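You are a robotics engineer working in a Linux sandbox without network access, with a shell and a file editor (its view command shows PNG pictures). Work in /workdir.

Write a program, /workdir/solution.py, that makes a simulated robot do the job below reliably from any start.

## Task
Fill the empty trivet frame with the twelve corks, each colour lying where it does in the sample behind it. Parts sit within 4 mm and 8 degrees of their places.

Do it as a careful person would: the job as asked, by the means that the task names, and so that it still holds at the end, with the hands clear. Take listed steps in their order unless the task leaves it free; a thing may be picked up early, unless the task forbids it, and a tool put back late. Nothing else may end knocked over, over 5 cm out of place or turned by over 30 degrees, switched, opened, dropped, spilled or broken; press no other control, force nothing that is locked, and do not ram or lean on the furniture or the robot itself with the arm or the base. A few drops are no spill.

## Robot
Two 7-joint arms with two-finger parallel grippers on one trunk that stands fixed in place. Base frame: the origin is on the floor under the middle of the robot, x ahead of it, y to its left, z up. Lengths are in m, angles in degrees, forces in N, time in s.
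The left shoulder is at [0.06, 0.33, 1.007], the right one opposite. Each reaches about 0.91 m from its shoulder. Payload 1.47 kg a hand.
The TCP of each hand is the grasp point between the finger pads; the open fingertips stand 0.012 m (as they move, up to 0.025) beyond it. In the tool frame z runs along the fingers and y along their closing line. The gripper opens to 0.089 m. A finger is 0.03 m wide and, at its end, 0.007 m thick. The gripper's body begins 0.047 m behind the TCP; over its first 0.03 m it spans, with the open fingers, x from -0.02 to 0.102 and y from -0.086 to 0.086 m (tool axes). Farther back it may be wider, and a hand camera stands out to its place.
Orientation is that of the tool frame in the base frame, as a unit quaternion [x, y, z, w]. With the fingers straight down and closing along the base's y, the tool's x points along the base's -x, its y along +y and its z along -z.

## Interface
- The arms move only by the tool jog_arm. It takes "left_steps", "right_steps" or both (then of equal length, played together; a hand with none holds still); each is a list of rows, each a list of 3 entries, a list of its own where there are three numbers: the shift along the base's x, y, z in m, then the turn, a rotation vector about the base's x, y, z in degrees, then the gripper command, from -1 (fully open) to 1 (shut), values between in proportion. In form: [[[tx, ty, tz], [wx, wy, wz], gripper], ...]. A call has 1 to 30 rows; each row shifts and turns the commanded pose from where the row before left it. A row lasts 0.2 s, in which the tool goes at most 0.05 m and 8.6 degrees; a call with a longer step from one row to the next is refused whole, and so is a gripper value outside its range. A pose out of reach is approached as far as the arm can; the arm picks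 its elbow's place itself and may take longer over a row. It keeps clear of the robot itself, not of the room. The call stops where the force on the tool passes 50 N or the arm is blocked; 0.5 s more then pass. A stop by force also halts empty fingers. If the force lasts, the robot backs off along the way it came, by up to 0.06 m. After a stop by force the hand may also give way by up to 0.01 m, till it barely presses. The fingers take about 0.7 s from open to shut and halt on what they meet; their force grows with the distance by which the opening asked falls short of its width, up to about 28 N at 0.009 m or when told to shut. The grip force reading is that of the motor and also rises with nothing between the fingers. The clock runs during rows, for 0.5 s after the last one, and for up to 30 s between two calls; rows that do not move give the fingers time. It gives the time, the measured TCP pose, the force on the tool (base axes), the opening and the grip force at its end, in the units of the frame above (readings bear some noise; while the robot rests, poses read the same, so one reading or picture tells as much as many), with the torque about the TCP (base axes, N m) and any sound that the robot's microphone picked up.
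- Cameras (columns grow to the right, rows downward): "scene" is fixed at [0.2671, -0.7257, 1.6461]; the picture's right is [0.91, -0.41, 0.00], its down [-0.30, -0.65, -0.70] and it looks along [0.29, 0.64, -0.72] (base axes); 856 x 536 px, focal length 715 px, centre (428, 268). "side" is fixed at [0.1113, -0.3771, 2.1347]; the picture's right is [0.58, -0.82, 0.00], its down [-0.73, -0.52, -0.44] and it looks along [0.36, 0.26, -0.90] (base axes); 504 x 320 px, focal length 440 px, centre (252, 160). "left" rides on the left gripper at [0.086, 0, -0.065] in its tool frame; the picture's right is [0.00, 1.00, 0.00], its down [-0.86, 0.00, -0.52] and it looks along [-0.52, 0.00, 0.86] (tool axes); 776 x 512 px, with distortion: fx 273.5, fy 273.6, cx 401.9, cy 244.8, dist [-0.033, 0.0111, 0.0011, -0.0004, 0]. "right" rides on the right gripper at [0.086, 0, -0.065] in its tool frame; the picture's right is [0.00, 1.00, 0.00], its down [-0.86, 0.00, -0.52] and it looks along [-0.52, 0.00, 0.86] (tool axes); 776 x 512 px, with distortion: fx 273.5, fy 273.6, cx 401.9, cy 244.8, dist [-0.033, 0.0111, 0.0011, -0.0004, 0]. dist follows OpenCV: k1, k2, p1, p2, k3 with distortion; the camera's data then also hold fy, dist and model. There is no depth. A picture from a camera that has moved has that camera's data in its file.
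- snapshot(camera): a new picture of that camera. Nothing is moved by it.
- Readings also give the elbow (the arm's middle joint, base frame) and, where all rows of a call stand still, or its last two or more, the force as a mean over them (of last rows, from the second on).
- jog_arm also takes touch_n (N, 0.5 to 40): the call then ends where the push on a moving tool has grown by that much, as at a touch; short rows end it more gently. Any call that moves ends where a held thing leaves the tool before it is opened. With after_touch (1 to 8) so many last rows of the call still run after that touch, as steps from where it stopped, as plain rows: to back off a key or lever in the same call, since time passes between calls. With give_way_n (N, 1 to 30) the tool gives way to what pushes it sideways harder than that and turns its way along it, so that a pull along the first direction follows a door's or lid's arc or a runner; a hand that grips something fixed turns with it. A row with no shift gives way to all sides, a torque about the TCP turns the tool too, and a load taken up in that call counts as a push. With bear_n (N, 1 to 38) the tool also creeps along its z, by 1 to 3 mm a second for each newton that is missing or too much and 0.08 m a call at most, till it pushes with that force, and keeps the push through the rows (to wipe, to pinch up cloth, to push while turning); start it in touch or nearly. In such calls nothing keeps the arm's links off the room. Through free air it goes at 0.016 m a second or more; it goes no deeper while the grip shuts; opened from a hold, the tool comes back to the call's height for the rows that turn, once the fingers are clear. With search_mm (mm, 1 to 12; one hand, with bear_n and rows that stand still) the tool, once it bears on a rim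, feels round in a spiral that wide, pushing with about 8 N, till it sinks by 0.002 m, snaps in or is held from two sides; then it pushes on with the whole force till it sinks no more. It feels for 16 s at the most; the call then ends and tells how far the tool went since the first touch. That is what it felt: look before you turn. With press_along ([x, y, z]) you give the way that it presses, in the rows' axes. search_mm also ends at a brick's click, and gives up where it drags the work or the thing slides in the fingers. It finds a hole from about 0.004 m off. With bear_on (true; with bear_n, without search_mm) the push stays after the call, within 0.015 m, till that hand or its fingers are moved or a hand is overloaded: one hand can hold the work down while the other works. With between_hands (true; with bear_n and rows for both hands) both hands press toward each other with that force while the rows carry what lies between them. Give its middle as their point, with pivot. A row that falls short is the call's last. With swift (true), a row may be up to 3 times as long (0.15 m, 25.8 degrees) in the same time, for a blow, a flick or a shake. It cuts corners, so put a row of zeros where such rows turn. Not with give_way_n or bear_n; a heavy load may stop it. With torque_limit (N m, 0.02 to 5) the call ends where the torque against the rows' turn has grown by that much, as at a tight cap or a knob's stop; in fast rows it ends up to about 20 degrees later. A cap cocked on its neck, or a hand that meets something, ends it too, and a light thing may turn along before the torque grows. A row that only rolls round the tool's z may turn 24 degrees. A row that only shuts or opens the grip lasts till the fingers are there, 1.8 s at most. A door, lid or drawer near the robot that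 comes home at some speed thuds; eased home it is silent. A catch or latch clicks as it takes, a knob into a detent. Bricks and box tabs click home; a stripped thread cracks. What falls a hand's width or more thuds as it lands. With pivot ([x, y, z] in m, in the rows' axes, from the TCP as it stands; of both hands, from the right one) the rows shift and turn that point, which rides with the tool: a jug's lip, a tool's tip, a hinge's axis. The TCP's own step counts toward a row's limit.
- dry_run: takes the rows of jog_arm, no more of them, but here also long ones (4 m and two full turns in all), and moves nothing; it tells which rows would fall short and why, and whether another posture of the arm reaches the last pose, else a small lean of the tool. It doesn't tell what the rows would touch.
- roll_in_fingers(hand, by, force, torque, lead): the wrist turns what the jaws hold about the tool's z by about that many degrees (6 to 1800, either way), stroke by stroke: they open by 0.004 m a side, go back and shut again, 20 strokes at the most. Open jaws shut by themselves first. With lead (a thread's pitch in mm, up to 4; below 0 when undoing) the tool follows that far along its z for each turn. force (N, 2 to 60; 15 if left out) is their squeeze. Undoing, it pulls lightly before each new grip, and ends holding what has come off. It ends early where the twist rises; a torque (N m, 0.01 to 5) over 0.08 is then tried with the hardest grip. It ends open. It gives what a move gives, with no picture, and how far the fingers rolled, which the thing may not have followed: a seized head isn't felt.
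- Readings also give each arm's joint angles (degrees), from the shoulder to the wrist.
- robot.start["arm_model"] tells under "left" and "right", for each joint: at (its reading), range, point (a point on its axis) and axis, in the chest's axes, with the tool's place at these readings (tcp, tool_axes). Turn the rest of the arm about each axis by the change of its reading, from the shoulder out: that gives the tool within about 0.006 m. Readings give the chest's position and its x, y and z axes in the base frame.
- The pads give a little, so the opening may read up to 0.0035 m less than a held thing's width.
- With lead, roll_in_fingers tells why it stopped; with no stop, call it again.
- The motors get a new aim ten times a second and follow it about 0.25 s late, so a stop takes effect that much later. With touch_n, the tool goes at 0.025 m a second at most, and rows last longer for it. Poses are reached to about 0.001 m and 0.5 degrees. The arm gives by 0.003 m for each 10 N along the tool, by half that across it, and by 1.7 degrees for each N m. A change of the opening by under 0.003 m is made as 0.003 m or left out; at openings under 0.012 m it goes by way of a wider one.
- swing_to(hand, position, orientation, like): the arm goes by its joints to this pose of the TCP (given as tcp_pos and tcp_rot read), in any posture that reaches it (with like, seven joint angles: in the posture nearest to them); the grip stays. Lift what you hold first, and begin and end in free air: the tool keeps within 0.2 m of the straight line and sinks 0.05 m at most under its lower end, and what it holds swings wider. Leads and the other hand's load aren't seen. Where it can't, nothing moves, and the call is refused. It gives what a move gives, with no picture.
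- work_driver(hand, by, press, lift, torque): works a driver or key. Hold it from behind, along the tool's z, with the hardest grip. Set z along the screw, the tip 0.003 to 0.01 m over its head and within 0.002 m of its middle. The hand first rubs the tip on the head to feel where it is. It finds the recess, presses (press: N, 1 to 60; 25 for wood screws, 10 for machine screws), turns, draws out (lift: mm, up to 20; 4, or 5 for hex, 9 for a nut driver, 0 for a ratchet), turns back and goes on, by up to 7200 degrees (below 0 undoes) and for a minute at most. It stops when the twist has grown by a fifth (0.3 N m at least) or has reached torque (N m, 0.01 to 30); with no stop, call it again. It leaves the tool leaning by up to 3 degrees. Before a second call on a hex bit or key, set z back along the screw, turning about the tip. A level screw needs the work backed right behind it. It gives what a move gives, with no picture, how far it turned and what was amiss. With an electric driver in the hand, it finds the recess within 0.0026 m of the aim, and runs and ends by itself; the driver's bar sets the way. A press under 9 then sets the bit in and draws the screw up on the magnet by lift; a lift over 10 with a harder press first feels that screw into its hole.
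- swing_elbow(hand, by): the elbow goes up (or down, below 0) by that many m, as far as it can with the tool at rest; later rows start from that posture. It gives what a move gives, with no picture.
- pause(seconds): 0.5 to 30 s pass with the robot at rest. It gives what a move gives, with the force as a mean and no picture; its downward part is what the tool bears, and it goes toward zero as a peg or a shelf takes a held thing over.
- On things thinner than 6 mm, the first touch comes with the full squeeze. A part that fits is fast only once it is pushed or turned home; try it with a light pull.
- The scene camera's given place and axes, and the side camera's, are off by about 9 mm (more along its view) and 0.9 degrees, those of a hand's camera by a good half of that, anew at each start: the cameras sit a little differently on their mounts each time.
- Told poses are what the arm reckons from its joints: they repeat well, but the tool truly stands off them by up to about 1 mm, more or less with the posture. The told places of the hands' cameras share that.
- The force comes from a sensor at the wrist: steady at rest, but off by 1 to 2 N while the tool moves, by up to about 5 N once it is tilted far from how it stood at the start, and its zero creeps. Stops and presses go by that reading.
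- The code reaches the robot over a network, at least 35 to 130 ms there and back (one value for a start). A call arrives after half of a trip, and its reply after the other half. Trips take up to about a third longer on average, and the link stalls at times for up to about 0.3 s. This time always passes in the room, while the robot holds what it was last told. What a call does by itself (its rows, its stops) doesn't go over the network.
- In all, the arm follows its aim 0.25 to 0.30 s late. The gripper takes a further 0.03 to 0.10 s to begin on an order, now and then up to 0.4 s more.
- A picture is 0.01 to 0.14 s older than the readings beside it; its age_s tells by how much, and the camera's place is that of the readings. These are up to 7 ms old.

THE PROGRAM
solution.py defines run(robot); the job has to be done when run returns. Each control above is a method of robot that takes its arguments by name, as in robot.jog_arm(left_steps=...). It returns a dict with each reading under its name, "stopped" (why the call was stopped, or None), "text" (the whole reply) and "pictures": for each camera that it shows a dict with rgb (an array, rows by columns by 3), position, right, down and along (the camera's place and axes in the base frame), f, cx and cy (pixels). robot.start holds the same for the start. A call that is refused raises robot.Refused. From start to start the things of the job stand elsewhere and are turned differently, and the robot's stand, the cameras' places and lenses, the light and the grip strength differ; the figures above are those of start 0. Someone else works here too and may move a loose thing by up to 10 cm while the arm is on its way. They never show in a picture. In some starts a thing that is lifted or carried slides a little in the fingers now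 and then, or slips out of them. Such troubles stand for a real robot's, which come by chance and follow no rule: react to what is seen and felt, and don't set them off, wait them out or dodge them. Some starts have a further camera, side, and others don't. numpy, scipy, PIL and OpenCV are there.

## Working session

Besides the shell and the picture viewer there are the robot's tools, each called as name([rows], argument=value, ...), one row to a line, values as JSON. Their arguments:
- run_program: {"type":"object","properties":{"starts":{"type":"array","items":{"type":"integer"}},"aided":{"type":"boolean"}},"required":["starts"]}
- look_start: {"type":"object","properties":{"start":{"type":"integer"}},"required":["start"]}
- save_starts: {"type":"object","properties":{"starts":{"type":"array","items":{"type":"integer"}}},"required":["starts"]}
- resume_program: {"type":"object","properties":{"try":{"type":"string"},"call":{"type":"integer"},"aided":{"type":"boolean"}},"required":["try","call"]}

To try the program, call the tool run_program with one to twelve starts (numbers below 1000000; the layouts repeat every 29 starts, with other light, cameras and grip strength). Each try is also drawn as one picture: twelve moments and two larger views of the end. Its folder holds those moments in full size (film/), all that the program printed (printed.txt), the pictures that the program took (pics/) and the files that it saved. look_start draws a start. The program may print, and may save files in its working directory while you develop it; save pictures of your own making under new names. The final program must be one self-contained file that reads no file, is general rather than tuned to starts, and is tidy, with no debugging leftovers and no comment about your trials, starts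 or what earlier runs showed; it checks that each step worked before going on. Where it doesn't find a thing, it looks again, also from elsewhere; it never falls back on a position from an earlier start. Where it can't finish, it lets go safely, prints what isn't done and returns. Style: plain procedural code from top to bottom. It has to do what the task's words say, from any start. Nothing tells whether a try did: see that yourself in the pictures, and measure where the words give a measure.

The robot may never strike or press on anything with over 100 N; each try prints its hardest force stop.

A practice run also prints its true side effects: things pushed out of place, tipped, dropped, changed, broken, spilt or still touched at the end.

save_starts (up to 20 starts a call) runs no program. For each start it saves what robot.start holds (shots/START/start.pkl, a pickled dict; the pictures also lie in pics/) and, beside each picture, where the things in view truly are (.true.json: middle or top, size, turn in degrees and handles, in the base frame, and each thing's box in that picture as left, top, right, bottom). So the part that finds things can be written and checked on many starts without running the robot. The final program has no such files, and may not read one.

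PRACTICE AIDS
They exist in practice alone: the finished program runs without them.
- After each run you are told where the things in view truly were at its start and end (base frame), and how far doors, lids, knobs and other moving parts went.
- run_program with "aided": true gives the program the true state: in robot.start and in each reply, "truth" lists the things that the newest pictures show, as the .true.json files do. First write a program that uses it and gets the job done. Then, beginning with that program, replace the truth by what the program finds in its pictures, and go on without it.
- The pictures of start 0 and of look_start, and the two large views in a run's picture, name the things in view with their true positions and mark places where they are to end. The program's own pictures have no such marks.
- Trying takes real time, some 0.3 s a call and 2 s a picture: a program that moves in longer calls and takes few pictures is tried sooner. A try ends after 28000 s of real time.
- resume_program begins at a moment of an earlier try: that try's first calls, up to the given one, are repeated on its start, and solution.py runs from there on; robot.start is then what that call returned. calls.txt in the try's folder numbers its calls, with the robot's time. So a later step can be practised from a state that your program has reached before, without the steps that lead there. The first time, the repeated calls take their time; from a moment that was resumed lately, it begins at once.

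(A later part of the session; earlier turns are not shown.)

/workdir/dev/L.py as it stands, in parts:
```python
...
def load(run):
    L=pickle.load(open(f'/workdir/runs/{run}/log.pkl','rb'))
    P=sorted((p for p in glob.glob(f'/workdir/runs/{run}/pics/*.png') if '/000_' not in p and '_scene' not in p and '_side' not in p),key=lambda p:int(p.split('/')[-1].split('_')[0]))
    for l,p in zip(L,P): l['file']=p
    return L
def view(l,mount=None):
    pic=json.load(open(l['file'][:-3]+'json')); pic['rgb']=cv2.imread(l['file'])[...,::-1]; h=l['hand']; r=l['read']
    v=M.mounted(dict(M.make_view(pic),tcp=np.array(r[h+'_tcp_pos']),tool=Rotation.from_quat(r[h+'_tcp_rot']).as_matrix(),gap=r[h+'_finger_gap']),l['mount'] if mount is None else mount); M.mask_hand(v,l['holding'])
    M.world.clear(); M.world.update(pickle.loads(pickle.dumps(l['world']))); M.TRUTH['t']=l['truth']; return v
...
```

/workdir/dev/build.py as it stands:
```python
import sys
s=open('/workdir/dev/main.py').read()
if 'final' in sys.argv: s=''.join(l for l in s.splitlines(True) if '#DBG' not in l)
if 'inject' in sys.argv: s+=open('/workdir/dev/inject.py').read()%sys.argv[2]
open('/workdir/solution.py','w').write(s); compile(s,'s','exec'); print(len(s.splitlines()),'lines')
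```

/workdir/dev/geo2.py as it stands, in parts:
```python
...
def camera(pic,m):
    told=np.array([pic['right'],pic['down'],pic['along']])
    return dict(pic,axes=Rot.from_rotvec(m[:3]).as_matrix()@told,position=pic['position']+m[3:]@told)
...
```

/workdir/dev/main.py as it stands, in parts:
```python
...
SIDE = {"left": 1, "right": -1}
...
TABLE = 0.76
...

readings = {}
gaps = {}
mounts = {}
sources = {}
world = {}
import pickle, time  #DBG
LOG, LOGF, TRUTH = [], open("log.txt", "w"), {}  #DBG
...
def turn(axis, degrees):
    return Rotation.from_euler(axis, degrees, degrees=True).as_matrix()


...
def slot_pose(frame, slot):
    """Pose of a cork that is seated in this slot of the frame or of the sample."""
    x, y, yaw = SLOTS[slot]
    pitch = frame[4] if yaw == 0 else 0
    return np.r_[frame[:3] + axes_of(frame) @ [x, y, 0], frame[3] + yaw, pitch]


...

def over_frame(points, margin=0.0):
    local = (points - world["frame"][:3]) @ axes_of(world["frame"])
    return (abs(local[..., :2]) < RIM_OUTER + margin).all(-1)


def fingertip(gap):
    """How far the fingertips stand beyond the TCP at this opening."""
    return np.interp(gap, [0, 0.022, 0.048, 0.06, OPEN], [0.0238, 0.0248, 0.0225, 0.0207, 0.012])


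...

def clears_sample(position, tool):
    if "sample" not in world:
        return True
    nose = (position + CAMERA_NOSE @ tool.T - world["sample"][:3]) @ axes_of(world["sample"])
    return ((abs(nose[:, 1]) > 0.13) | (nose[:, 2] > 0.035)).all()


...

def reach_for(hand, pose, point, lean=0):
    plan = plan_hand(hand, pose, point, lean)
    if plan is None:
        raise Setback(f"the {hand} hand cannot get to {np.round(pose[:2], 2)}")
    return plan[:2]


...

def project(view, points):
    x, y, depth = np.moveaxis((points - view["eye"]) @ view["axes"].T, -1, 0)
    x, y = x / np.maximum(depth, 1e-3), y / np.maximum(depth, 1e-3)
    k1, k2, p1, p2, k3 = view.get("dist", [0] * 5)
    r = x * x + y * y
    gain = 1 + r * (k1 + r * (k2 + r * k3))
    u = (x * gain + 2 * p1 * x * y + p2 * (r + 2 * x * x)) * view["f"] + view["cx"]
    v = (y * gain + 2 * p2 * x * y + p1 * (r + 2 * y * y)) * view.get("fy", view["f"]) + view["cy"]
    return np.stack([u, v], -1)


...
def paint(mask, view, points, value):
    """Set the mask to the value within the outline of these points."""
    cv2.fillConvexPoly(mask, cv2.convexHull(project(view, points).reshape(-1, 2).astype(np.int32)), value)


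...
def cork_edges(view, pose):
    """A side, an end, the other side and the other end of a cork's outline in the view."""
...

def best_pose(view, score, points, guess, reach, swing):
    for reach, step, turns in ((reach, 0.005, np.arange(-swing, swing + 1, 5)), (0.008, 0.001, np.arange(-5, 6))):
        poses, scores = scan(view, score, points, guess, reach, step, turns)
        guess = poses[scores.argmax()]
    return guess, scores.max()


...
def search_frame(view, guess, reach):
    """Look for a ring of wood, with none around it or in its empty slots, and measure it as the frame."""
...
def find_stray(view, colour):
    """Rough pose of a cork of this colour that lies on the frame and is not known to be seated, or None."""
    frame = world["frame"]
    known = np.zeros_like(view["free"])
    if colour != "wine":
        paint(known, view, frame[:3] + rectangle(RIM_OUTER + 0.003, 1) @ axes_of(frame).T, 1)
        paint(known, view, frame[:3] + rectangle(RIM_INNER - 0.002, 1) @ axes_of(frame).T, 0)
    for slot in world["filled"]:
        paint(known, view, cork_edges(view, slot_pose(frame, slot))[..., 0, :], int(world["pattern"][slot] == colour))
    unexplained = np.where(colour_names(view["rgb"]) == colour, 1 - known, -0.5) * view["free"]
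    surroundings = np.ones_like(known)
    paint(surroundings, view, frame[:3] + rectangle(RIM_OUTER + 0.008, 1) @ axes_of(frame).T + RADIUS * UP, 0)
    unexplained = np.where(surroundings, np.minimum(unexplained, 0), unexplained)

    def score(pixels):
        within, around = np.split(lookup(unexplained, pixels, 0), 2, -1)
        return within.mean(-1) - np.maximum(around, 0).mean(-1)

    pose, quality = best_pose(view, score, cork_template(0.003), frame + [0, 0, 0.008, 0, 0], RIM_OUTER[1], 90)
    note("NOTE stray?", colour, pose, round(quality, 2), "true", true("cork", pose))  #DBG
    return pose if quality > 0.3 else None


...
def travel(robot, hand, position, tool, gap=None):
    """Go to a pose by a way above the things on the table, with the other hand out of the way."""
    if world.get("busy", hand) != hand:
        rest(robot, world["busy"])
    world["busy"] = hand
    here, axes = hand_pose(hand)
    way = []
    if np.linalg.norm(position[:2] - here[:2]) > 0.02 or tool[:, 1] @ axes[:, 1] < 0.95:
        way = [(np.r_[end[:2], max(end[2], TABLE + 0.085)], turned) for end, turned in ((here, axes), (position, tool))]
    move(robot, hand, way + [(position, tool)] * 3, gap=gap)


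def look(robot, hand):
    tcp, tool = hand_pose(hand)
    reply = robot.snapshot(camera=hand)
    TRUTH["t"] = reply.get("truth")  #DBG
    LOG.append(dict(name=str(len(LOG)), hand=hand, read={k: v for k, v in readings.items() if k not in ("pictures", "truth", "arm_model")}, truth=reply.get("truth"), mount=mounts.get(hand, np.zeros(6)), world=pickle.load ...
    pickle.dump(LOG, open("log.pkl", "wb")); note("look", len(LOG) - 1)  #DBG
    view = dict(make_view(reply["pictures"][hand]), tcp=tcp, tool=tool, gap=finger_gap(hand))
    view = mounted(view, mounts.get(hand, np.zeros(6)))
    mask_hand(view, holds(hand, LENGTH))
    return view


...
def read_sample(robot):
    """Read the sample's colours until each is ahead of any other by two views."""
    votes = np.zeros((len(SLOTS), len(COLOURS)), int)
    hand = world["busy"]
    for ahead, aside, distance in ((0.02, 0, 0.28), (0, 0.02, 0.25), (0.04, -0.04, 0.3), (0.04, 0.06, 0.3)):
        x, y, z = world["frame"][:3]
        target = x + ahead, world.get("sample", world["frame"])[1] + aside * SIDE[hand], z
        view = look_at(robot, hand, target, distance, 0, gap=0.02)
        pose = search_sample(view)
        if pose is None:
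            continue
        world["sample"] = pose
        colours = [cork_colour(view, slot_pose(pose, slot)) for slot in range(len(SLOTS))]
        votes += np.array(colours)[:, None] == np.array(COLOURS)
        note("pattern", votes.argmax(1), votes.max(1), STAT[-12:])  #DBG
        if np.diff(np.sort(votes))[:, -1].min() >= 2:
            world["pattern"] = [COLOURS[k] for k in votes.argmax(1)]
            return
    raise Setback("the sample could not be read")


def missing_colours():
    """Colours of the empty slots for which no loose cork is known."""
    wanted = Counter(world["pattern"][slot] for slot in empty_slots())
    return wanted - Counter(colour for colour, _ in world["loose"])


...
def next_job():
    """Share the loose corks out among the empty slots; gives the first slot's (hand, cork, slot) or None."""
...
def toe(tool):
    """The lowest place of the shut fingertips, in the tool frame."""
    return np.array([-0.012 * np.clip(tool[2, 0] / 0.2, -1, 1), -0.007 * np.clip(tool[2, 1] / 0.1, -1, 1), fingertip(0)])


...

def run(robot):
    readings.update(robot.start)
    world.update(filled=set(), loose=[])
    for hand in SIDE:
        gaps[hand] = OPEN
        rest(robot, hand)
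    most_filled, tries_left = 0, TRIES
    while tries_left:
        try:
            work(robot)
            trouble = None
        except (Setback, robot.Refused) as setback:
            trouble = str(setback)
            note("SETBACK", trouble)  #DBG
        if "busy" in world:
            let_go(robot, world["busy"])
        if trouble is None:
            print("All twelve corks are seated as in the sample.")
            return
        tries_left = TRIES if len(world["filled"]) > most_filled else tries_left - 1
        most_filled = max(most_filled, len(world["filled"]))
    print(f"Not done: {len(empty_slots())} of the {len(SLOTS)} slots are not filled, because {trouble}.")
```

View /workdir/dev/a.png

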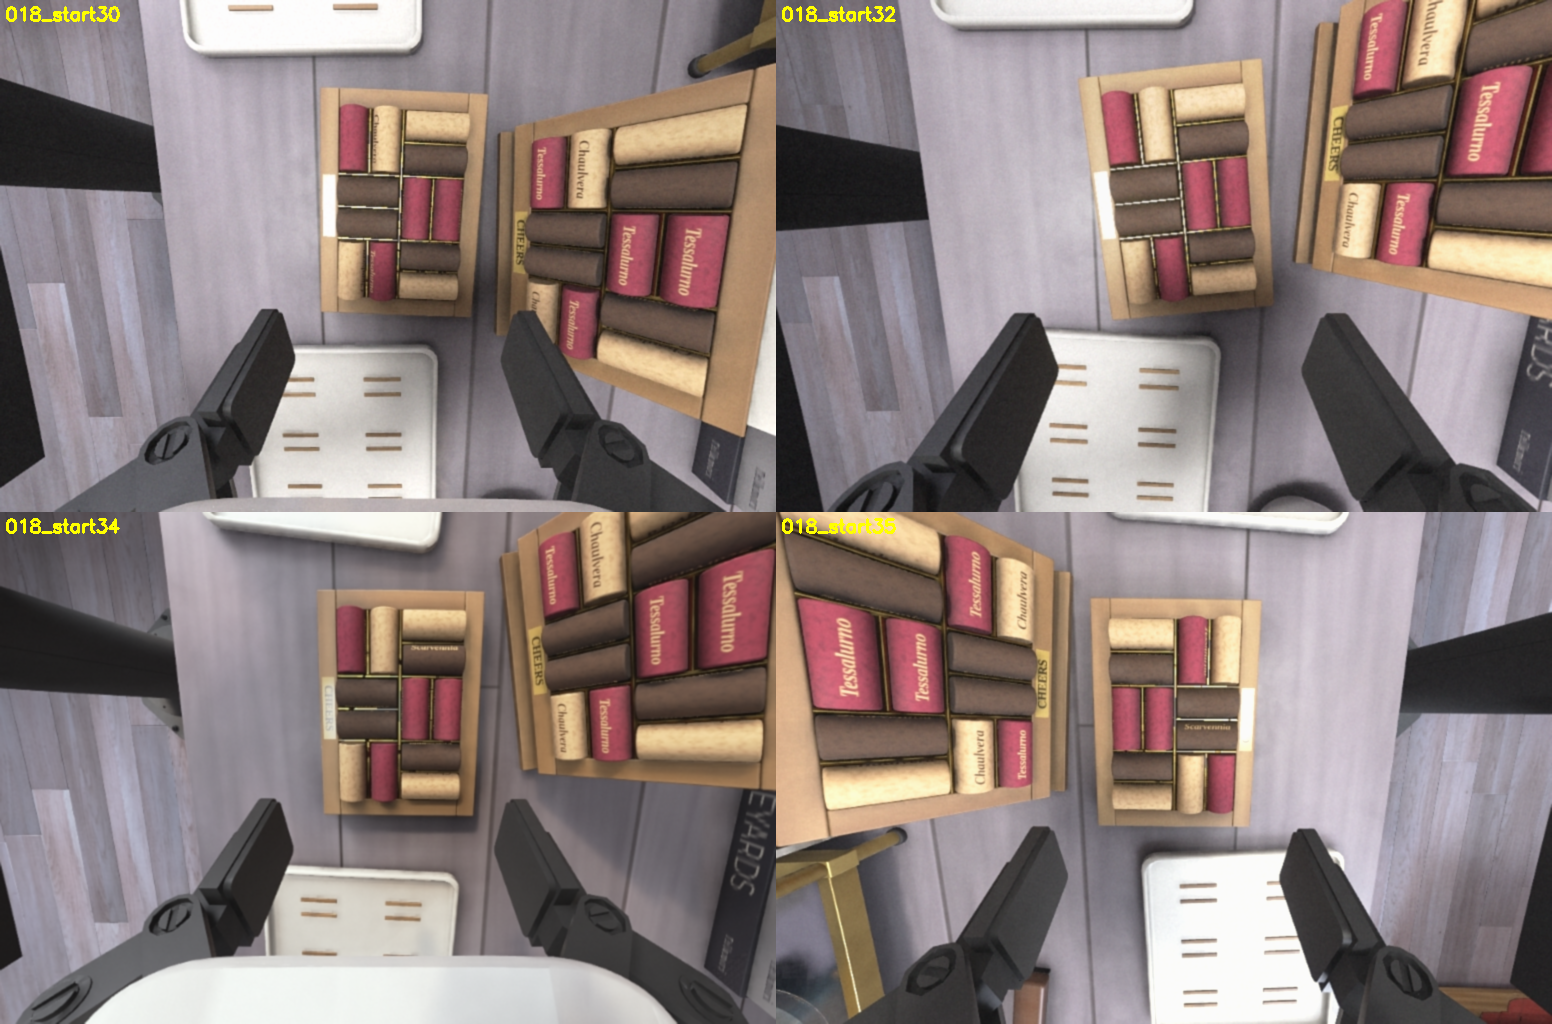

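View /workdir/start0/pics/000_scene.png

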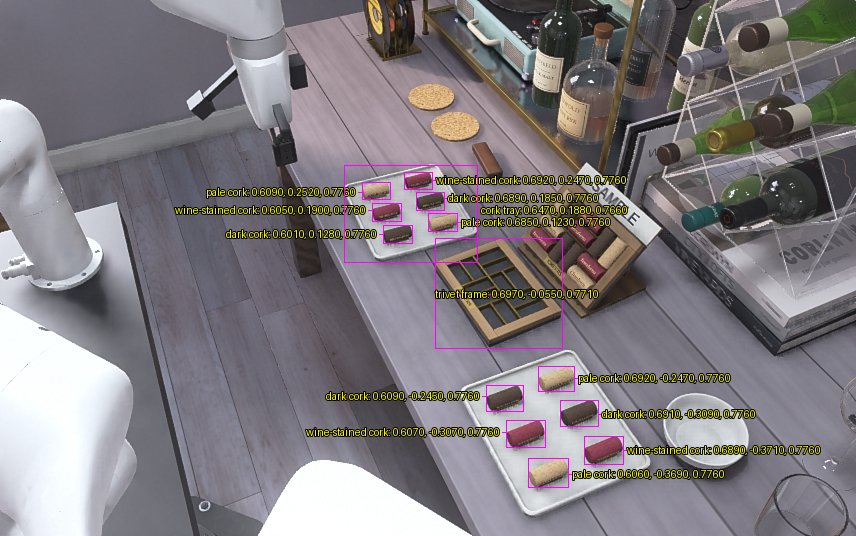

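```bash
cd /workdir; python dev/build.py final; awk 'length>116{print FILENAME": "FNR": "length}' solution.py; grep -n -i -E "debug|dbg|truth|note\(|open\(|pickle|trial|STAT" solution.py; python -m pyflakes solution.py 2>&1 | head; python -m pycodestyle --max-line-length=120 solution.py 2>&1 | head
python - <<'E'
import ast,re,collections
s=open('/workdir/solution.py').read(); t=ast.parse(s)
names=collections.Counter(n.id for n in ast.walk(t) if isinstance(n,ast.Name) and isinstance(n.ctx,ast.Load))
for n in t.body:
    if isinstance(n,ast.FunctionDef):
        if not names[n.name]: print('unused fn',n.name)
        loads={x.id for x in ast.walk(n) if isinstance(x,ast.Name) and isinstance(x.ctx,ast.Load)}
        for x in ast.walk(n):
            if isinstance(x,ast.Name) and isinstance(x.ctx,ast.Store) and x.id not in loads and x.id!='_': print('unused local',n.name,x.id)
            if isinstance(x,ast.arg) and x.arg not in loads: print('unused arg',n.name,x.arg)
        if not ast.get_docstring(n): print('no doc',n.name, n.end_lineno-n.lineno)
    if isinstance(n,ast.Assign):
        for x in ast.walk(n):
            if isinstance(x,ast.Name) and isinstance(x.ctx,ast.Store) and not names[x.id]: print('unused const',x.id)
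print(re.findall(r'\n\n\n\n',s))
E
```

```text
942 lines
solution.py: 486: 118
solution.py: 577: 120
solution.py: 821: 121
python3.13: No module named pyflakes
python3.13: No module named pycodestyle
no doc turn 1
no doc axes_of 1
no doc empty_slots 1
no doc seated_corks 1
no doc over_frame 2
no doc clears_sample 4
no doc reach_for 4
no doc project 8
no doc lookup 1
no doc placed 3
no doc best_pose 4
no doc is_new 1
no doc hand_pose 1
no doc finger_gap 1
no doc set_gap 2
no doc look 6
no doc nearer_hand 1
unused local read_sample y
unused fn run
no doc run 20
[]
```

```bash
cd /workdir; python - <<'E'
p='dev/main.py'; s=open(p).read()
def r(a,b):
    global s
    assert s.count(a)==1,(s.count(a),a); s=s.replace(a,b)
def doc(head,text): r(head+'\n',head+'\n    """'+text+'"""\n')
doc('def over_frame(points, margin=0.0):','Whether each point lies within the frame\'s outline, grown by the margin.')
doc('def clears_sample(position, tool):','Whether the hand\'s camera stays beside the sample or in front of its face.')
doc('def reach_for(hand, pose, point, lean=0):','The TCP\'s position and the tool\'s axes from plan_hand, which has to find them.')
doc('def project(view, points):','Pixels of these points in the view.')
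doc('def best_pose(view, score, points, guess, reach, swing):','The template\'s best pose and its score, from a coarse scan and then a fine one.')
doc('def look(robot, hand):','A new view from this hand\'s camera.')
doc('def run(robot):','Work until the frame is filled, starting afresh after each setback.')
r('''        x, y, z = world["frame"][:3]
        target = x + ahead, world.get("sample", world["frame"])[1] + aside * SIDE[hand], z
''','''        target = world["frame"][:3] + [ahead, aside * SIDE[hand], 0]
        if "sample" in world:
            target[1] = world["sample"][1] + aside * SIDE[hand]
''')
r('''    surroundings = np.ones_like(known)
    paint(surroundings''','''    surroundings = np.ones_like(known)
    paint(surroundings''')
r('''        paint(known, view, cork_edges(view, slot_pose(frame, slot))[..., 0, :], int(world["pattern"][slot] == colour))
''','''        outline = cork_edges(view, slot_pose(frame, slot))[..., 0, :]
        paint(known, view, outline, int(world["pattern"][slot] == colour))
''')
r('''        way = [(np.r_[end[:2], max(end[2], TABLE + 0.085)], turned) for end, turned in ((here, axes), (position, tool))]
''','''        way = [(np.r_[end[:2], max(end[2], TABLE + 0.085)], turned)
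               for end, turned in ((here, axes), (position, tool))]
''')
r('''    return np.array([-0.012 * np.clip(tool[2, 0] / 0.2, -1, 1), -0.007 * np.clip(tool[2, 1] / 0.1, -1, 1), fingertip(0)])
''','''    return np.r_[np.clip(-tool[2, :2] / [0.2, 0.1], -1, 1) * [0.012, 0.007], fingertip(0)]
''')
r('''readings = {}
gaps = {}
mounts = {}
sources = {}
world = {}
''','''readings = {}  # the robot's latest reply
gaps = {}  # for each hand, the opening that its fingers were last told
mounts = {}  # for each hand, how its camera sits off its given place
sources = {}  # for each hand, where it last took a cork
world = {}  # the frame, the sample and its pattern, the loose corks, the filled slots and the busy hand
''')
open(p,'w').write(s)
E
python - <<'E'
import sys; sys.path.insert(0,'/workdir/dev')
from L import *
L=load('018_start30'); view(L[20])
print(M.toe(M.turn('x',3)@M.turn('y',20)@M.DOWN), (M.turn('x',3)@M.turn('y',20)@M.DOWN)[2])
for filled,loose in ((set(range(12)),M.world['loose']),(set(),[]),(set(range(12)),[])):
    M.world['filled']=filled; M.world['loose']=loose; print(M.next_job(),M.missing_colours())
v=view(L[-1]); print(M.search_frame(v,M.world['frame'],.03))
E
python dev/build.py final; cp solution.py dev/final_a.py
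```

```text
[-0.012 -0.004  0.024] [ 0.342  0.052 -0.938]
None Counter()
None Counter({'wine': 4, 'dark': 4, 'pale': 4})
None Counter()
True
952 lines
```

run_program(starts=[58,60,62,64,66,68,70,72,73,74,75,77])

```text
start 58: the program ran to its end; ended at 428 s after 254 calls; force stops 0; side effects: none; picture: runs/019_start58/film.png
truly, at the start (base frame, m): trivet frame middle [0.697, -0.055, 0.771], turned -88.0 degrees; wine-stained cork middle [0.607, -0.307, 0.776], turned -91.0 degrees; pale cork middle [0.609, 0.252, 0.776], turned -94.0 degrees; dark cork middle [0.691, -0.309, 0.776], turned -91.0 degrees; dark cork middle [0.601, 0.128, 0.776], turned -94.0 degrees; pale cork middle [0.685, 0.123, 0.776], turned -94.0 degrees; wine-stained cork middle [0.692, 0.247, 0.776], turned -94.0 degrees; pale cork middle [0.606, -0.369, 0.776], turned -91.0 degrees; dark cork middle [0.609, -0.245, 0.776], turned -91.0 degrees; wine-stained cork middle [0.605, 0.19, 0.776], turned -94.0 degrees; wine-stained cork middle [0.689, -0.371, 0.776], turned -91.0 degrees; dark cork middle [0.689, 0.185, 0.776], turned -94.0 degrees; pale cork middle [0.692, -0.247, 0.776], turned -91.0 degrees; cork tray middle [0.647, 0.188, 0.766], turned -94.0 degrees; cork tray middle [0.649, -0.308, 0.766], turned -91.0 degrees
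truly, at the end (base frame, m): trivet frame middle [0.697, -0.055, 0.771], turned -88.0 degrees; wine-stained cork middle [0.686, -0.107, 0.782], turned -178.0 degrees; pale cork middle [0.682, -0.004, 0.782], turned 2.0 degrees; dark cork middle [0.724, -0.093, 0.782], turned -88.0 degrees; dark cork middle [0.721, -0.014, 0.782], turned -88.0 degrees; pale cork middle [0.72, 0.012, 0.782], turned -88.0 degrees; wine-stained cork middle [0.735, -0.053, 0.782], turned 2.0 degrees; pale cork middle [0.725, -0.119, 0.782], turned -88.0 degrees; dark cork middle [0.672, -0.069, 0.782], turned -87.0 degrees; wine-stained cork middle [0.656, -0.005, 0.782], turned 2.0 degrees; wine-stained cork middle [0.71, -0.055, 0.782], turned -178.0 degrees; dark cork middle [0.671, -0.044, 0.782], turned -88.0 degrees; pale cork middle [0.66, -0.109, 0.782], turned -178.0 degrees; cork tray middle [0.649, -0.308, 0.766], turned -91.0 degrees; cork tray middle [0.647, 0.188, 0.766], turned -94.0 degrees
All twelve corks are seated as in the sample.

start 60: the program ran to its end; ended at 411 s after 248 calls; force stops 0; side effects: none; picture: runs/019_start60/film.png
truly, at the start (base frame, m): trivet frame middle [0.69, 0.03, 0.771], turned -90.0 degrees; wine-stained cork middle [0.601, -0.221, 0.776], turned -89.0 degrees; pale cork middle [0.579, 0.345, 0.776], turned -89.0 degrees; dark cork middle [0.685, -0.219, 0.776], turned -89.0 degrees; dark cork middle [0.581, 0.221, 0.776], turned -89.0 degrees; pale cork middle [0.665, 0.222, 0.776], turned -89.0 degrees; wine-stained cork middle [0.663, 0.346, 0.776], turned -89.0 degrees; pale cork middle [0.602, -0.283, 0.776], turned -89.0 degrees; dark cork middle [0.6, -0.159, 0.776], turned -89.0 degrees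; wine-stained cork middle [0.58, 0.283, 0.776], turned -89.0 degrees; wine-stained cork middle [0.686, -0.281, 0.776], turned -89.0 degrees; dark cork middle [0.664, 0.284, 0.776], turned -89.0 degrees; pale cork middle [0.684, -0.157, 0.776], turned -89.0 degrees; cork tray middle [0.643, -0.22, 0.766], turned -89.0 degrees; cork tray middle [0.622, 0.283, 0.766], turned -89.0 degrees
truly, at the end (base frame, m): trivet frame middle [0.69, 0.03, 0.771], turned -90.0 degrees; wine-stained cork middle [0.677, -0.022, 0.782], turned -180.0 degrees; pale cork middle [0.716, 0.095, 0.782], turned -90.0 degrees; dark cork middle [0.716, -0.008, 0.782], turned -90.0 degrees; dark cork middle [0.664, 0.043, 0.782], turned -91.0 degrees; pale cork middle [0.677, 0.081, 0.782], turned 0.0 degrees; wine-stained cork middle [0.704, 0.03, 0.782], turned 0.0 degrees; pale cork middle [0.716, -0.034, 0.782], turned -90.0 degrees; dark cork middle [0.664, 0.018, 0.782], turned -90.0 degrees; wine-stained cork middle [0.652, 0.082, 0.782], turned 0.0 degrees; wine-stained cork middle [0.728, 0.03, 0.782], turned -180.0 degrees; dark cork middle [0.716, 0.069, 0.782], turned -90.0 degrees; pale cork middle [0.651, -0.022, 0.782], turned -180.0 degrees; cork tray middle [0.622, 0.283, 0.766], turned -89.0 degrees; cork tray middle [0.643, -0.22, 0.766], turned -89.0 degrees
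truly, parts that move: middle table drawer slides from 0 (shut) to 330 (open) mm: 0 at the start, 0 to 0 on the way, 0 at the end
All twelve corks are seated as in the sample.

start 62: the program ran to its end; ended at 432 s after 254 calls; force stops 0; side effects: none; picture: runs/019_start62/film.png
truly, at the start (base frame, m): trivet frame middle [0.586, -0.016, 0.771], turned -83.0 degrees; wine-stained cork middle [0.496, -0.255, 0.776], turned -97.0 degrees; pale cork middle [0.48, 0.287, 0.776], turned -84.0 degrees; dark cork middle [0.579, -0.265, 0.776], turned -97.0 degrees; dark cork middle [0.493, 0.164, 0.776], turned -84.0 degrees; pale cork middle [0.577, 0.173, 0.776], turned -84.0 degrees; wine-stained cork middle [0.563, 0.296, 0.776], turned -84.0 degrees; pale cork middle [0.489, -0.317, 0.776], turned -97.0 degrees; dark cork middle [0.503, -0.194, 0.776], turned -97.0 degrees; wine-stained cork middle [0.487, 0.226, 0.776], turned -84.0 degrees; wine-stained cork middle [0.572, -0.327, 0.776], turned -97.0 degrees; dark cork middle [0.57, 0.235, 0.776], turned -84.0 degrees; pale cork middle [0.587, -0.204, 0.776], turned -97.0 degrees; cork tray middle [0.528, 0.23, 0.766], turned -84.0 degrees; cork tray middle [0.538, -0.26, 0.766], turned -97.0 degrees; record brush middle [0.74, 0.3, 0.771], turned -98.0 degrees
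truly, at the end (base frame, m): trivet frame middle [0.586, -0.016, 0.771], turned -83.0 degrees; wine-stained cork middle [0.579, -0.069, 0.782], turned -173.0 degrees; pale cork middle [0.567, 0.034, 0.782], turned 7.0 degrees; dark cork middle [0.561, -0.032, 0.782], turned -83.0 degrees; dark cork middle [0.559, -0.007, 0.782], turned -83.0 degrees; pale cork middle [0.603, 0.051, 0.782], turned -83.0 degrees; wine-stained cork middle [0.624, -0.011, 0.782], turned 7.0 degrees; pale cork middle [0.554, -0.072, 0.782], turned -173.0 degrees; dark cork middle [0.616, -0.051, 0.782], turned -83.0 degrees; wine-stained cork middle [0.541, 0.03, 0.782], turned 7.0 degrees; wine-stained cork middle [0.599, -0.014, 0.782], turned -173.0 degrees; dark cork middle [0.606, 0.026, 0.782], turned -83.0 degrees; pale cork middle [0.619, -0.077, 0.782], turned -82.0 degrees; cork tray middle [0.538, -0.26, 0.766], turned -97.0 degrees; cork tray middle [0.528, 0.23, 0.766], turned -84.0 degrees; tumbler middle [0.73, -0.51, 0.806], turned -90.0 degrees
All twelve corks are seated as in the sample.

start 64: the program ran to its end; ended at 412 s after 248 calls; force stops 0; side effects: none; picture: runs/019_start64/film.png
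truly, at the start (base frame, m): trivet frame middle [0.642, 0.094, 0.771], turned -90.0 degrees; wine-stained cork middle [0.557, -0.161, 0.776], turned -93.0 degrees; pale cork middle [0.53, 0.381, 0.776], turned -88.0 degrees; dark cork middle [0.64, -0.166, 0.776], turned -93.0 degrees; dark cork middle [0.534, 0.257, 0.776], turned -88.0 degrees; pale cork middle [0.618, 0.261, 0.776], turned -88.0 degrees; wine-stained cork middle [0.614, 0.385, 0.776], turned -88.0 degrees; pale cork middle [0.553, -0.223, 0.776], turned -93.0 degrees; dark cork middle [0.56, -0.099, 0.776], turned -93.0 degrees; wine-stained cork middle [0.532, 0.319, 0.776], turned -88.0 degrees; wine-stained cork middle [0.637, -0.228, 0.776], turned -93.0 degrees; dark cork middle [0.616, 0.323, 0.776], turned -88.0 degrees; pale cork middle [0.644, -0.104, 0.776], turned -93.0 degrees; cork tray middle [0.598, -0.164, 0.766], turned -93.0 degrees; cork tray middle [0.574, 0.321, 0.766], turned -88.0 degrees
truly, at the end (base frame, m): trivet frame middle [0.642, 0.094, 0.771], turned -90.0 degrees; wine-stained cork middle [0.629, 0.042, 0.782], turned 180.0 degrees; pale cork middle [0.668, 0.158, 0.782], turned -90.0 degrees; dark cork middle [0.616, 0.081, 0.782], turned -90.0 degrees; dark cork middle [0.667, 0.055, 0.782], turned -89.0 degrees; pale cork middle [0.629, 0.146, 0.782], turned 0.0 degrees; wine-stained cork middle [0.655, 0.094, 0.782], turned 0.0 degrees; pale cork middle [0.667, 0.03, 0.782], turned -90.0 degrees; dark cork middle [0.616, 0.107, 0.782], turned -90.0 degrees; wine-stained cork middle [0.603, 0.146, 0.782], turned 0.0 degrees; wine-stained cork middle [0.68, 0.094, 0.782], turned 180.0 degrees; dark cork middle [0.668, 0.132, 0.782], turned -90.0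 degrees; pale cork middle [0.603, 0.042, 0.782], turned 180.0 degrees; cork tray middle [0.574, 0.321, 0.766], turned -88.0 degrees; tumbler middle [0.78, -0.41, 0.806], turned -90.0 degrees; cork tray middle [0.598, -0.164, 0.766], turned -93.0 degrees
All twelve corks are seated as in the sample.

start 66: the program ran to its end; ended at 419 s after 252 calls; force stops 0; side effects: none; picture: runs/019_start66/film.png
truly, at the start (base frame, m): trivet frame middle [0.74, 0.03, 0.771], turned -90.0 degrees; wine-stained cork middle [0.646, -0.21, 0.776], turned -91.0 degrees; pale cork middle [0.67, 0.33, 0.776], turned -89.0 degrees; dark cork middle [0.73, -0.212, 0.776], turned -91.0 degrees; dark cork middle [0.673, 0.206, 0.776], turned -89.0 degrees; pale cork middle [0.757, 0.208, 0.776], turned -89.0 degrees; wine-stained cork middle [0.754, 0.332, 0.776], turned -89.0 degrees; pale cork middle [0.645, -0.272, 0.776], turned -91.0 degrees; dark cork middle [0.647, -0.148, 0.776], turned -91.0 degrees; wine-stained cork middle [0.672, 0.268, 0.776], turned -89.0 degrees; wine-stained cork middle [0.729, -0.274, 0.776], turned -91.0 degrees; dark cork middle [0.756, 0.27, 0.776], turned -89.0 degrees; pale cork middle [0.731, -0.15, 0.776], turned -91.0 degrees; cork tray middle [0.688, -0.211, 0.766], turned -91.0 degrees; dip dish middle [0.87, -0.31, 0.78], turned -90.0 degrees; tumbler middle [0.88, -0.46, 0.806], turned -90.0 degrees
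truly, at the end (base frame, m): trivet frame middle [0.74, 0.03, 0.771], turned -90.0 degrees; wine-stained cork middle [0.753, 0.03, 0.782], turned -180.0 degrees; pale cork middle [0.766, 0.094, 0.782], turned -90.0 degrees; dark cork middle [0.714, 0.016, 0.782], turned -90.0 degrees; dark cork middle [0.714, 0.043, 0.782], turned -90.0 degrees; pale cork middle [0.727, 0.082, 0.782], turned 0.0 degrees; wine-stained cork middle [0.779, 0.03, 0.782], turned 0.0 degrees; pale cork middle [0.766, -0.035, 0.782], turned -90.0 degrees; dark cork middle [0.766, -0.008, 0.782], turned -90.0 degrees; wine-stained cork middle [0.702, 0.082, 0.782], turned 0.0 degrees; wine-stained cork middle [0.728, -0.022, 0.782], turned -180.0 degrees; dark cork middle [0.766, 0.069, 0.782], turned -90.0 degrees; pale cork middle [0.701, -0.022, 0.782], turned 180.0 degrees; cork tray middle [0.714, 0.269, 0.766], turned -89.0 degrees
truly, parts that move: middle table drawer slides from 0 (shut) to 330 (open) mm: 0 at the start, 0 to 0 on the way, 0 at the end
All twelve corks are seated as in the sample.

start 68: the program ran to its end; ended at 416 s after 252 calls; force stops 0; side effects: none; picture: runs/019_start68/film.png
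truly, at the start (base frame, m): trivet frame middle [0.551, 0.029, 0.771], turned -81.0 degrees; wine-stained cork middle [0.458, -0.194, 0.776], turned -93.0 degrees; pale cork middle [0.434, 0.321, 0.776], turned -81.0 degrees; dark cork middle [0.542, -0.198, 0.776], turned -93.0 degrees; dark cork middle [0.453, 0.198, 0.776], turned -81.0 degrees; pale cork middle [0.536, 0.211, 0.776], turned -81.0 degrees; wine-stained cork middle [0.517, 0.334, 0.776], turned -81.0 degrees; pale cork middle [0.455, -0.256, 0.776], turned -93.0 degrees; dark cork middle [0.461, -0.132, 0.776], turned -93.0 degrees; wine-stained cork middle [0.444, 0.26, 0.776], turned -81.0 degrees; wine-stained cork middle [0.539, -0.26, 0.776], turned -93.0 degrees; dark cork middle [0.527, 0.272, 0.776], turned -81.0 degrees; pale cork middle [0.545, -0.136, 0.776], turned -93.0 degrees; cork tray middle [0.485, 0.266, 0.766], turned -81.0 degrees; cork tray middle [0.5, -0.196, 0.766], turned -93.0 degrees; screw cap middle [0.812, -0.129, 1.126], turned 90.0 degrees
truly, at the end (base frame, m): trivet frame middle [0.551, 0.029, 0.771], turned -81.0 degrees; wine-stained cork middle [0.565, 0.031, 0.782], turned -171.0 degrees; pale cork middle [0.567, 0.096, 0.782], turned -81.0 degrees; dark cork middle [0.583, -0.005, 0.782], turned -81.0 degrees; dark cork middle [0.524, 0.037, 0.782], turned -81.0 degrees; pale cork middle [0.531, 0.078, 0.782], turned 9.0 degrees; wine-stained cork middle [0.59, 0.035, 0.782], turned 9.0 degrees; pale cork middle [0.587, -0.031, 0.782], turned -81.0 degrees; dark cork middle [0.528, 0.012, 0.782], turned -81.0 degrees; wine-stained cork middle [0.506, 0.074, 0.782], turned 9.0 degrees; wine-stained cork middle [0.547, -0.024, 0.782], turned -171.0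 degrees; dark cork middle [0.571, 0.072, 0.782], turned -81.0 degrees; pale cork middle [0.522, -0.029, 0.782], turned -171.0 degrees; cork tray middle [0.485, 0.266, 0.766], turned -81.0 degrees; tumbler middle [0.68, -0.46, 0.806], turned -90.0 degrees; coaster middle [0.69, 0.49, 0.763], turned -80.0 degrees
truly, parts that move: middle table drawer slides from 0 (shut) to 330 (open) mm: 0 at the start, 0 to 0 on the way, 0 at the end
All twelve corks are seated as in the sample.

start 70: the program ran to its end; ended at 429 s after 254 calls; force stops 0; side effects: none; picture: runs/019_start70/film.png
truly, at the start (base frame, m): trivet frame middle [0.687, -0.055, 0.771], turned -88.0 degrees; wine-stained cork middle [0.605, -0.313, 0.776], turned -88.0 degrees; pale cork middle [0.598, 0.245, 0.776], turned -91.0 degrees; dark cork middle [0.689, -0.309, 0.776], turned -88.0 degrees; dark cork middle [0.595, 0.121, 0.776], turned -91.0 degrees; pale cork middle [0.679, 0.119, 0.776], turned -91.0 degrees; wine-stained cork middle [0.682, 0.243, 0.776], turned -91.0 degrees; pale cork middle [0.608, -0.375, 0.776], turned -88.0 degrees; dark cork middle [0.603, -0.251, 0.776], turned -88.0 degrees; wine-stained cork middle [0.596, 0.183, 0.776], turned -91.0 degrees; wine-stained cork middle [0.692, -0.371, 0.776], turned -88.0 degrees; dark cork middle [0.68, 0.181, 0.776], turned -91.0 degrees; pale cork middle [0.686, -0.247, 0.776], turned -88.0 degrees; cork tray middle [0.638, 0.182, 0.766], turned -91.0 degrees; cork tray middle [0.647, -0.311, 0.766], turned -88.0 degrees
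truly, at the end (base frame, m): trivet frame middle [0.687, -0.055, 0.771], turned -88.0 degrees; wine-stained cork middle [0.7, -0.054, 0.782], turned -179.0 degrees; pale cork middle [0.711, 0.01, 0.782], turned -88.0 degrees; dark cork middle [0.714, -0.093, 0.782], turned -88.0 degrees; dark cork middle [0.661, -0.042, 0.782], turned -88.0 degrees; pale cork middle [0.673, -0.003, 0.782], turned 2.0 degrees; wine-stained cork middle [0.647, -0.004, 0.782], turned 2.0 degrees; pale cork middle [0.714, -0.119, 0.782], turned -89.0 degrees; dark cork middle [0.661, -0.069, 0.782], turned -88.0 degrees; wine-stained cork middle [0.725, -0.054, 0.782], turned 2.0 degrees; wine-stained cork middle [0.676, -0.107, 0.782], turned -178.0 degrees; dark cork middle [0.712, -0.016, 0.782], turned -88.0 degrees; pale cork middle [0.649, -0.107, 0.782], turned -179.0 degrees; cork tray middle [0.647, -0.311, 0.766], turned -88.0 degrees; cork tray middle [0.638, 0.182, 0.766], turned -91.0 degrees
truly, parts that move: middle table drawer slides from 0 (shut) to 330 (open) mm: 0 at the start, 0 to 0 on the way, 0 at the end
All twelve corks are seated as in the sample.

start 72: the program ran to its end; ended at 421 s after 250 calls; force stops 0; side effects: none; picture: runs/019_start72/film.png
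truly, at the start (base frame, m): trivet frame middle [0.743, -0.011, 0.771], turned -94.0 degrees; wine-stained cork middle [0.646, -0.248, 0.776], turned -87.0 degrees; pale cork middle [0.662, 0.3, 0.776], turned -94.0 degrees; dark cork middle [0.73, -0.243, 0.776], turned -87.0 degrees; dark cork middle [0.653, 0.176, 0.776], turned -94.0 degrees; pale cork middle [0.737, 0.17, 0.776], turned -94.0 degrees; wine-stained cork middle [0.746, 0.294, 0.776], turned -94.0 degrees; pale cork middle [0.649, -0.31, 0.776], turned -87.0 degrees; dark cork middle [0.642, -0.186, 0.776], turned -87.0 degrees; wine-stained cork middle [0.658, 0.238, 0.776], turned -94.0 degrees; wine-stained cork middle [0.733, -0.305, 0.776], turned -87.0 degrees; dark cork middle [0.742, 0.232, 0.776], turned -94.0 degrees; pale cork middle [0.726, -0.181, 0.776], turned -87.0 degrees
truly, at the end (base frame, m): trivet frame middle [0.743, -0.011, 0.771], turned -94.0 degrees; wine-stained cork middle [0.727, -0.062, 0.782], turned 176.0 degrees; pale cork middle [0.734, 0.042, 0.782], turned -4.0 degrees; dark cork middle [0.766, -0.051, 0.782], turned -94.0 degrees; dark cork middle [0.717, 0.004, 0.782], turned -94.0 degrees; pale cork middle [0.773, 0.052, 0.782], turned -93.0 degrees; wine-stained cork middle [0.708, 0.043, 0.782], turned -4.0 degrees; pale cork middle [0.765, -0.077, 0.782], turned -94.0 degrees; dark cork middle [0.716, -0.022, 0.782], turned -94.0 degrees; wine-stained cork middle [0.756, -0.012, 0.782], turned -3.0 degrees; wine-stained cork middle [0.782, -0.013, 0.782], turned 176.0 degrees; dark cork middle [0.771, 0.025, 0.782], turned -94.0 degrees; pale cork middle [0.701, -0.06, 0.782], turned 176.0 degrees; cork tray middle [0.688, -0.246, 0.766], turned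 -87.0 degrees
truly, parts that move: middle table drawer slides from 0 (shut) to 330 (open) mm: 0 at the start, 0 to 0 on the way, 0 at the end
All twelve corks are seated as in the sample.

start 73: the program ran to its end; ended at 427 s after 258 calls; force stops 0; side effects: none; picture: runs/019_start73/film.png
truly, at the start (base frame, m): trivet frame middle [0.644, -0.08, 0.771], turned -100.0 degrees; wine-stained cork middle [0.546, -0.322, 0.776], turned -88.0 degrees; pale cork middle [0.535, 0.214, 0.776], turned -84.0 degrees; dark cork middle [0.63, -0.319, 0.776], turned -88.0 degrees; dark cork middle [0.549, 0.09, 0.776], turned -84.0 degrees; pale cork middle [0.632, 0.1, 0.776], turned -84.0 degrees; wine-stained cork middle [0.619, 0.223, 0.776], turned -84.0 degrees; pale cork middle [0.549, -0.384, 0.776], turned -88.0 degrees; dark cork middle [0.544, -0.26, 0.776], turned -88.0 degrees; wine-stained cork middle [0.542, 0.152, 0.776], turned -84.0 degrees; wine-stained cork middle [0.633, -0.381, 0.776], turned -88.0 degrees; dark cork middle [0.625, 0.161, 0.776], turned -84.0 degrees; pale cork middle [0.628, -0.257, 0.776], turned -88.0 degrees; cork tray middle [0.584, 0.157, 0.766], turned -84.0 degrees; cork tray middle [0.588, -0.321, 0.766], turned -88.0 degrees; sample trivet middle [0.812, -0.02, 0.831], turned -88.0 degrees
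truly, at the end (base frame, m): trivet frame middle [0.644, -0.08, 0.771], turned -100.0 degrees; wine-stained cork middle [0.658, -0.083, 0.782], turned 170.0 degrees; pale cork middle [0.642, -0.027, 0.782], turned -10.0 degrees; dark cork middle [0.677, -0.047, 0.782], turned -101.0 degrees; dark cork middle [0.621, -0.063, 0.782], turned -101.0 degrees; pale cork middle [0.681, -0.022, 0.782], turned -101.0 degrees; wine-stained cork middle [0.616, -0.022, 0.782], turned -10.0 degrees; pale cork middle [0.658, -0.148, 0.782], turned -100.0 degrees; dark cork middle [0.662, -0.123, 0.782], turned -100.0 degrees; wine-stained cork middle [0.683, -0.088, 0.782], turned -11.0 degrees; wine-stained cork middle [0.623, -0.129, 0.782], turned 170.0 degrees; dark cork middle [0.616, -0.088, 0.782], turned -100.0 degrees; pale cork middle [0.596, -0.124, 0.782], turned 170.0 degrees; cork tray middle [0.588, -0.321, 0.766], turned -88.0 degrees; dip dish middle [0.77, -0.41, 0.78], turned -90.0 degrees; tumbler middle [0.78, -0.56, 0.806], turned -90.0 degrees
All twelve corks are seated as in the sample.

start 74: the program ran to its end; ended at 402 s after 250 calls; force stops 0; side effects: none; picture: runs/019_start74/film.png
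truly, at the start (base frame, m): trivet frame middle [0.635, 0.058, 0.771], turned -93.0 degrees; wine-stained cork middle [0.558, -0.16, 0.776], turned -90.0 degrees; pale cork middle [0.525, 0.362, 0.776], turned -77.0 degrees; dark cork middle [0.642, -0.16, 0.776], turned -90.0 degrees; dark cork middle [0.553, 0.241, 0.776], turned -77.0 degrees; pale cork middle [0.635, 0.26, 0.776], turned -77.0 degrees; wine-stained cork middle [0.607, 0.381, 0.776], turned -77.0 degrees; pale cork middle [0.558, -0.222, 0.776], turned -90.0 degrees; dark cork middle [0.558, -0.098, 0.776], turned -90.0 degrees; wine-stained cork middle [0.539, 0.302, 0.776], turned -77.0 degrees; wine-stained cork middle [0.642, -0.222, 0.776], turned -90.0 degrees; dark cork middle [0.621, 0.321, 0.776], turned -77.0 degrees; pale cork middle [0.642, -0.098, 0.776], turned -90.0 degrees; cork tray middle [0.6, -0.16, 0.766], turned -90.0 degrees; cork tray middle [0.58, 0.311, 0.766], turned -77.0 degrees; dip dish middle [0.77, -0.26, 0.78], turned -90.0 degrees
truly, at the end (base frame, m): trivet frame middle [0.635, 0.058, 0.771], turned -93.0 degrees; wine-stained cork middle [0.675, 0.055, 0.782], turned 177.0 degrees; pale cork middle [0.665, 0.12, 0.782], turned -93.0 degrees; dark cork middle [0.659, 0.017, 0.782], turned -94.0 degrees; dark cork middle [0.61, 0.072, 0.782], turned -94.0 degrees; pale cork middle [0.625, 0.11, 0.782], turned -3.0 degrees; wine-stained cork middle [0.6, 0.112, 0.782], turned -3.0 degrees; pale cork middle [0.657, -0.008, 0.782], turned -94.0 degrees; dark cork middle [0.609, 0.046, 0.782], turned -93.0 degrees; wine-stained cork middle [0.649, 0.057, 0.782], turned -4.0 degrees; wine-stained cork middle [0.619, 0.007, 0.782], turned 177.0 degrees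; dark cork middle [0.664, 0.095, 0.782], turned -94.0 degrees; pale cork middle [0.593, 0.009, 0.782], turned 177.0 degrees; cork tray middle [0.58, 0.311, 0.766], turned -77.0 degrees; tumbler middle [0.78, -0.41, 0.806], turned -90.0 degrees; cork tray middle [0.6, -0.16, 0.766], turned -90.0 degrees
All twelve corks are seated as in the sample.

start 75: the program ran to its end; ended at 429 s after 256 calls; force stops 0; side effects: none; picture: runs/019_start75/film.png
truly, at the start (base frame, m): trivet frame middle [0.537, -0.093, 0.771], turned -88.0 degrees; wine-stained cork middle [0.43, -0.314, 0.776], turned -95.0 degrees; pale cork middle [0.44, 0.243, 0.776], turned -88.0 degrees; dark cork middle [0.514, -0.321, 0.776], turned -95.0 degrees; dark cork middle [0.444, 0.119, 0.776], turned -88.0 degrees; pale cork middle [0.528, 0.122, 0.776], turned -88.0 degrees; wine-stained cork middle [0.524, 0.246, 0.776], turned -88.0 degrees; pale cork middle [0.425, -0.375, 0.776], turned -95.0 degrees; dark cork middle [0.436, -0.252, 0.776], turned -95.0 degrees; wine-stained cork middle [0.442, 0.181, 0.776], turned -88.0 degrees; wine-stained cork middle [0.508, -0.383, 0.776], turned -95.0 degrees; dark cork middle [0.526, 0.184, 0.776], turned -88.0 degrees; pale cork middle [0.52, -0.259, 0.776], turned -95.0 degrees; cork tray middle [0.484, 0.182, 0.766], turned -88.0 degrees; cork tray middle [0.472, -0.317, 0.766], turned -95.0 degrees; sample trivet middle [0.7, -0.018, 0.831], turned -86.0 degrees
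truly, at the end (base frame, m): trivet frame middle [0.537, -0.093, 0.771], turned -88.0 degrees; wine-stained cork middle [0.525, -0.145, 0.782], turned -178.0 degrees; pale cork middle [0.562, -0.027, 0.782], turned -88.0 degrees; dark cork middle [0.564, -0.131, 0.782], turned -88.0 degrees; dark cork middle [0.562, -0.053, 0.782], turned -88.0 degrees; pale cork middle [0.523, -0.041, 0.782], turned 1.0 degrees; wine-stained cork middle [0.576, -0.092, 0.782], turned 2.0 degrees; pale cork middle [0.565, -0.156, 0.782], turned -88.0 degrees; dark cork middle [0.511, -0.106, 0.782], turned -89.0 degrees; wine-stained cork middle [0.498, -0.042, 0.782], turned 2.0 degrees; wine-stained cork middle [0.55, -0.093, 0.782], turned -178.0 degrees; dark cork middle [0.511, -0.081, 0.782], turned -88.0 degrees; pale cork middle [0.5, -0.145, 0.782], turned -178.0 degrees; cork tray middle [0.472, -0.317, 0.766], turned -95.0 degrees; tumbler middle [0.68, -0.56, 0.806], turned -90.0 degrees; dip dish middle [0.67, -0.41, 0.78], turned -90.0 degrees
All twelve corks are seated as in the sample.

start 77: the program ran to its end; ended at 425 s after 254 calls; force stops 0; side effects: none; picture: runs/019_start77/film.png
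truly, at the start (base frame, m): trivet frame middle [0.647, -0.131, 0.771], turned -91.0 degrees; wine-stained cork middle [0.557, -0.358, 0.776], turned -88.0 degrees; pale cork middle [0.547, 0.181, 0.776], turned -88.0 degrees; dark cork middle [0.641, -0.355, 0.776], turned -88.0 degrees; dark cork middle [0.551, 0.057, 0.776], turned -88.0 degrees; pale cork middle [0.635, 0.06, 0.776], turned -88.0 degrees; wine-stained cork middle [0.631, 0.183, 0.776], turned -88.0 degrees; pale cork middle [0.559, -0.42, 0.776], turned -88.0 degrees; dark cork middle [0.555, -0.296, 0.776], turned -88.0 degrees; wine-stained cork middle [0.549, 0.119, 0.776], turned -88.0 degrees; wine-stained cork middle [0.643, -0.417, 0.776], turned -88.0 degrees; dark cork middle [0.633, 0.122, 0.776], turned -88.0 degrees; pale cork middle [0.639, -0.293, 0.776], turned -88.0 degrees; cork tray middle [0.591, 0.12, 0.766], turned -88.0 degrees; cork tray middle [0.599, -0.356, 0.766], turned -88.0 degrees; record brush middle [0.79, 0.2, 0.771], turned -98.0 degrees
truly, at the end (base frame, m): trivet frame middle [0.647, -0.131, 0.771], turned -91.0 degrees; wine-stained cork middle [0.634, -0.182, 0.782], turned 179.0 degrees; pale cork middle [0.636, -0.079, 0.782], turned -1.0 degrees; dark cork middle [0.674, -0.092, 0.782], turned -91.0 degrees; dark cork middle [0.622, -0.118, 0.782], turned -91.0 degrees; pale cork middle [0.675, -0.067, 0.782], turned -91.0 degrees; wine-stained cork middle [0.609, -0.078, 0.782], turned -1.0 degrees; pale cork middle [0.608, -0.182, 0.782], turned 179.0 degrees; dark cork middle [0.672, -0.17, 0.782], turned -91.0 degrees; wine-stained cork middle [0.686, -0.131, 0.782], turned -1.0 degrees; wine-stained cork middle [0.66, -0.131, 0.782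], turned 179.0 degrees; dark cork middle [0.622, -0.143, 0.782], turned -91.0 degrees; pale cork middle [0.672, -0.196, 0.782], turned -91.0 degrees; cork tray middle [0.599, -0.356, 0.766], turned -88.0 degrees; dip dish middle [0.77, -0.46, 0.78], turned -90.0 degrees; left table drawer middle [0.663, 0.487, 0.639], slid to 0.0 (shut 0.0, open 0.33)
truly, parts that move: left table drawer slides from 0 (shut) to 330 (open) mm: 0 at the start, 0 to 0 on the way, 0 at the end; middle table drawer slides from 0 (shut) to 330 (open) mm: 0 at the start, 0 to 0 on the way, 0 at the end
All twelve corks are seated as in the sample.
```

```bash
cd /workdir; ls runs/019_start58 runs/019_start58/film | head -40; ls runs/019_start58/pics | tail -4; cat runs/019_start58/printed.txt | cut -c1-300 | head; tail -3 runs/019_start58/calls.txt | cut -c1-200; ls runs | grep -v start
```

```text
runs/019_start58:
calls.txt
film
film.png
pics
printed.txt
solution.py

runs/019_start58/film:
00_0s.png
01_26s.png
02_47s.png
03_76s.png
04_100s.png
05_124s.png
06_160s.png
07_190s.png
08_240s.png
09_298s.png
10_349s.png
11_428s.png
279_left.json
279_left.png
291_right.json
291_right.png
All twelve corks are seated as in the sample.
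252 423.6 s snapshot
253 425.8 s jog_arm
254 428.1 s swing_to
```

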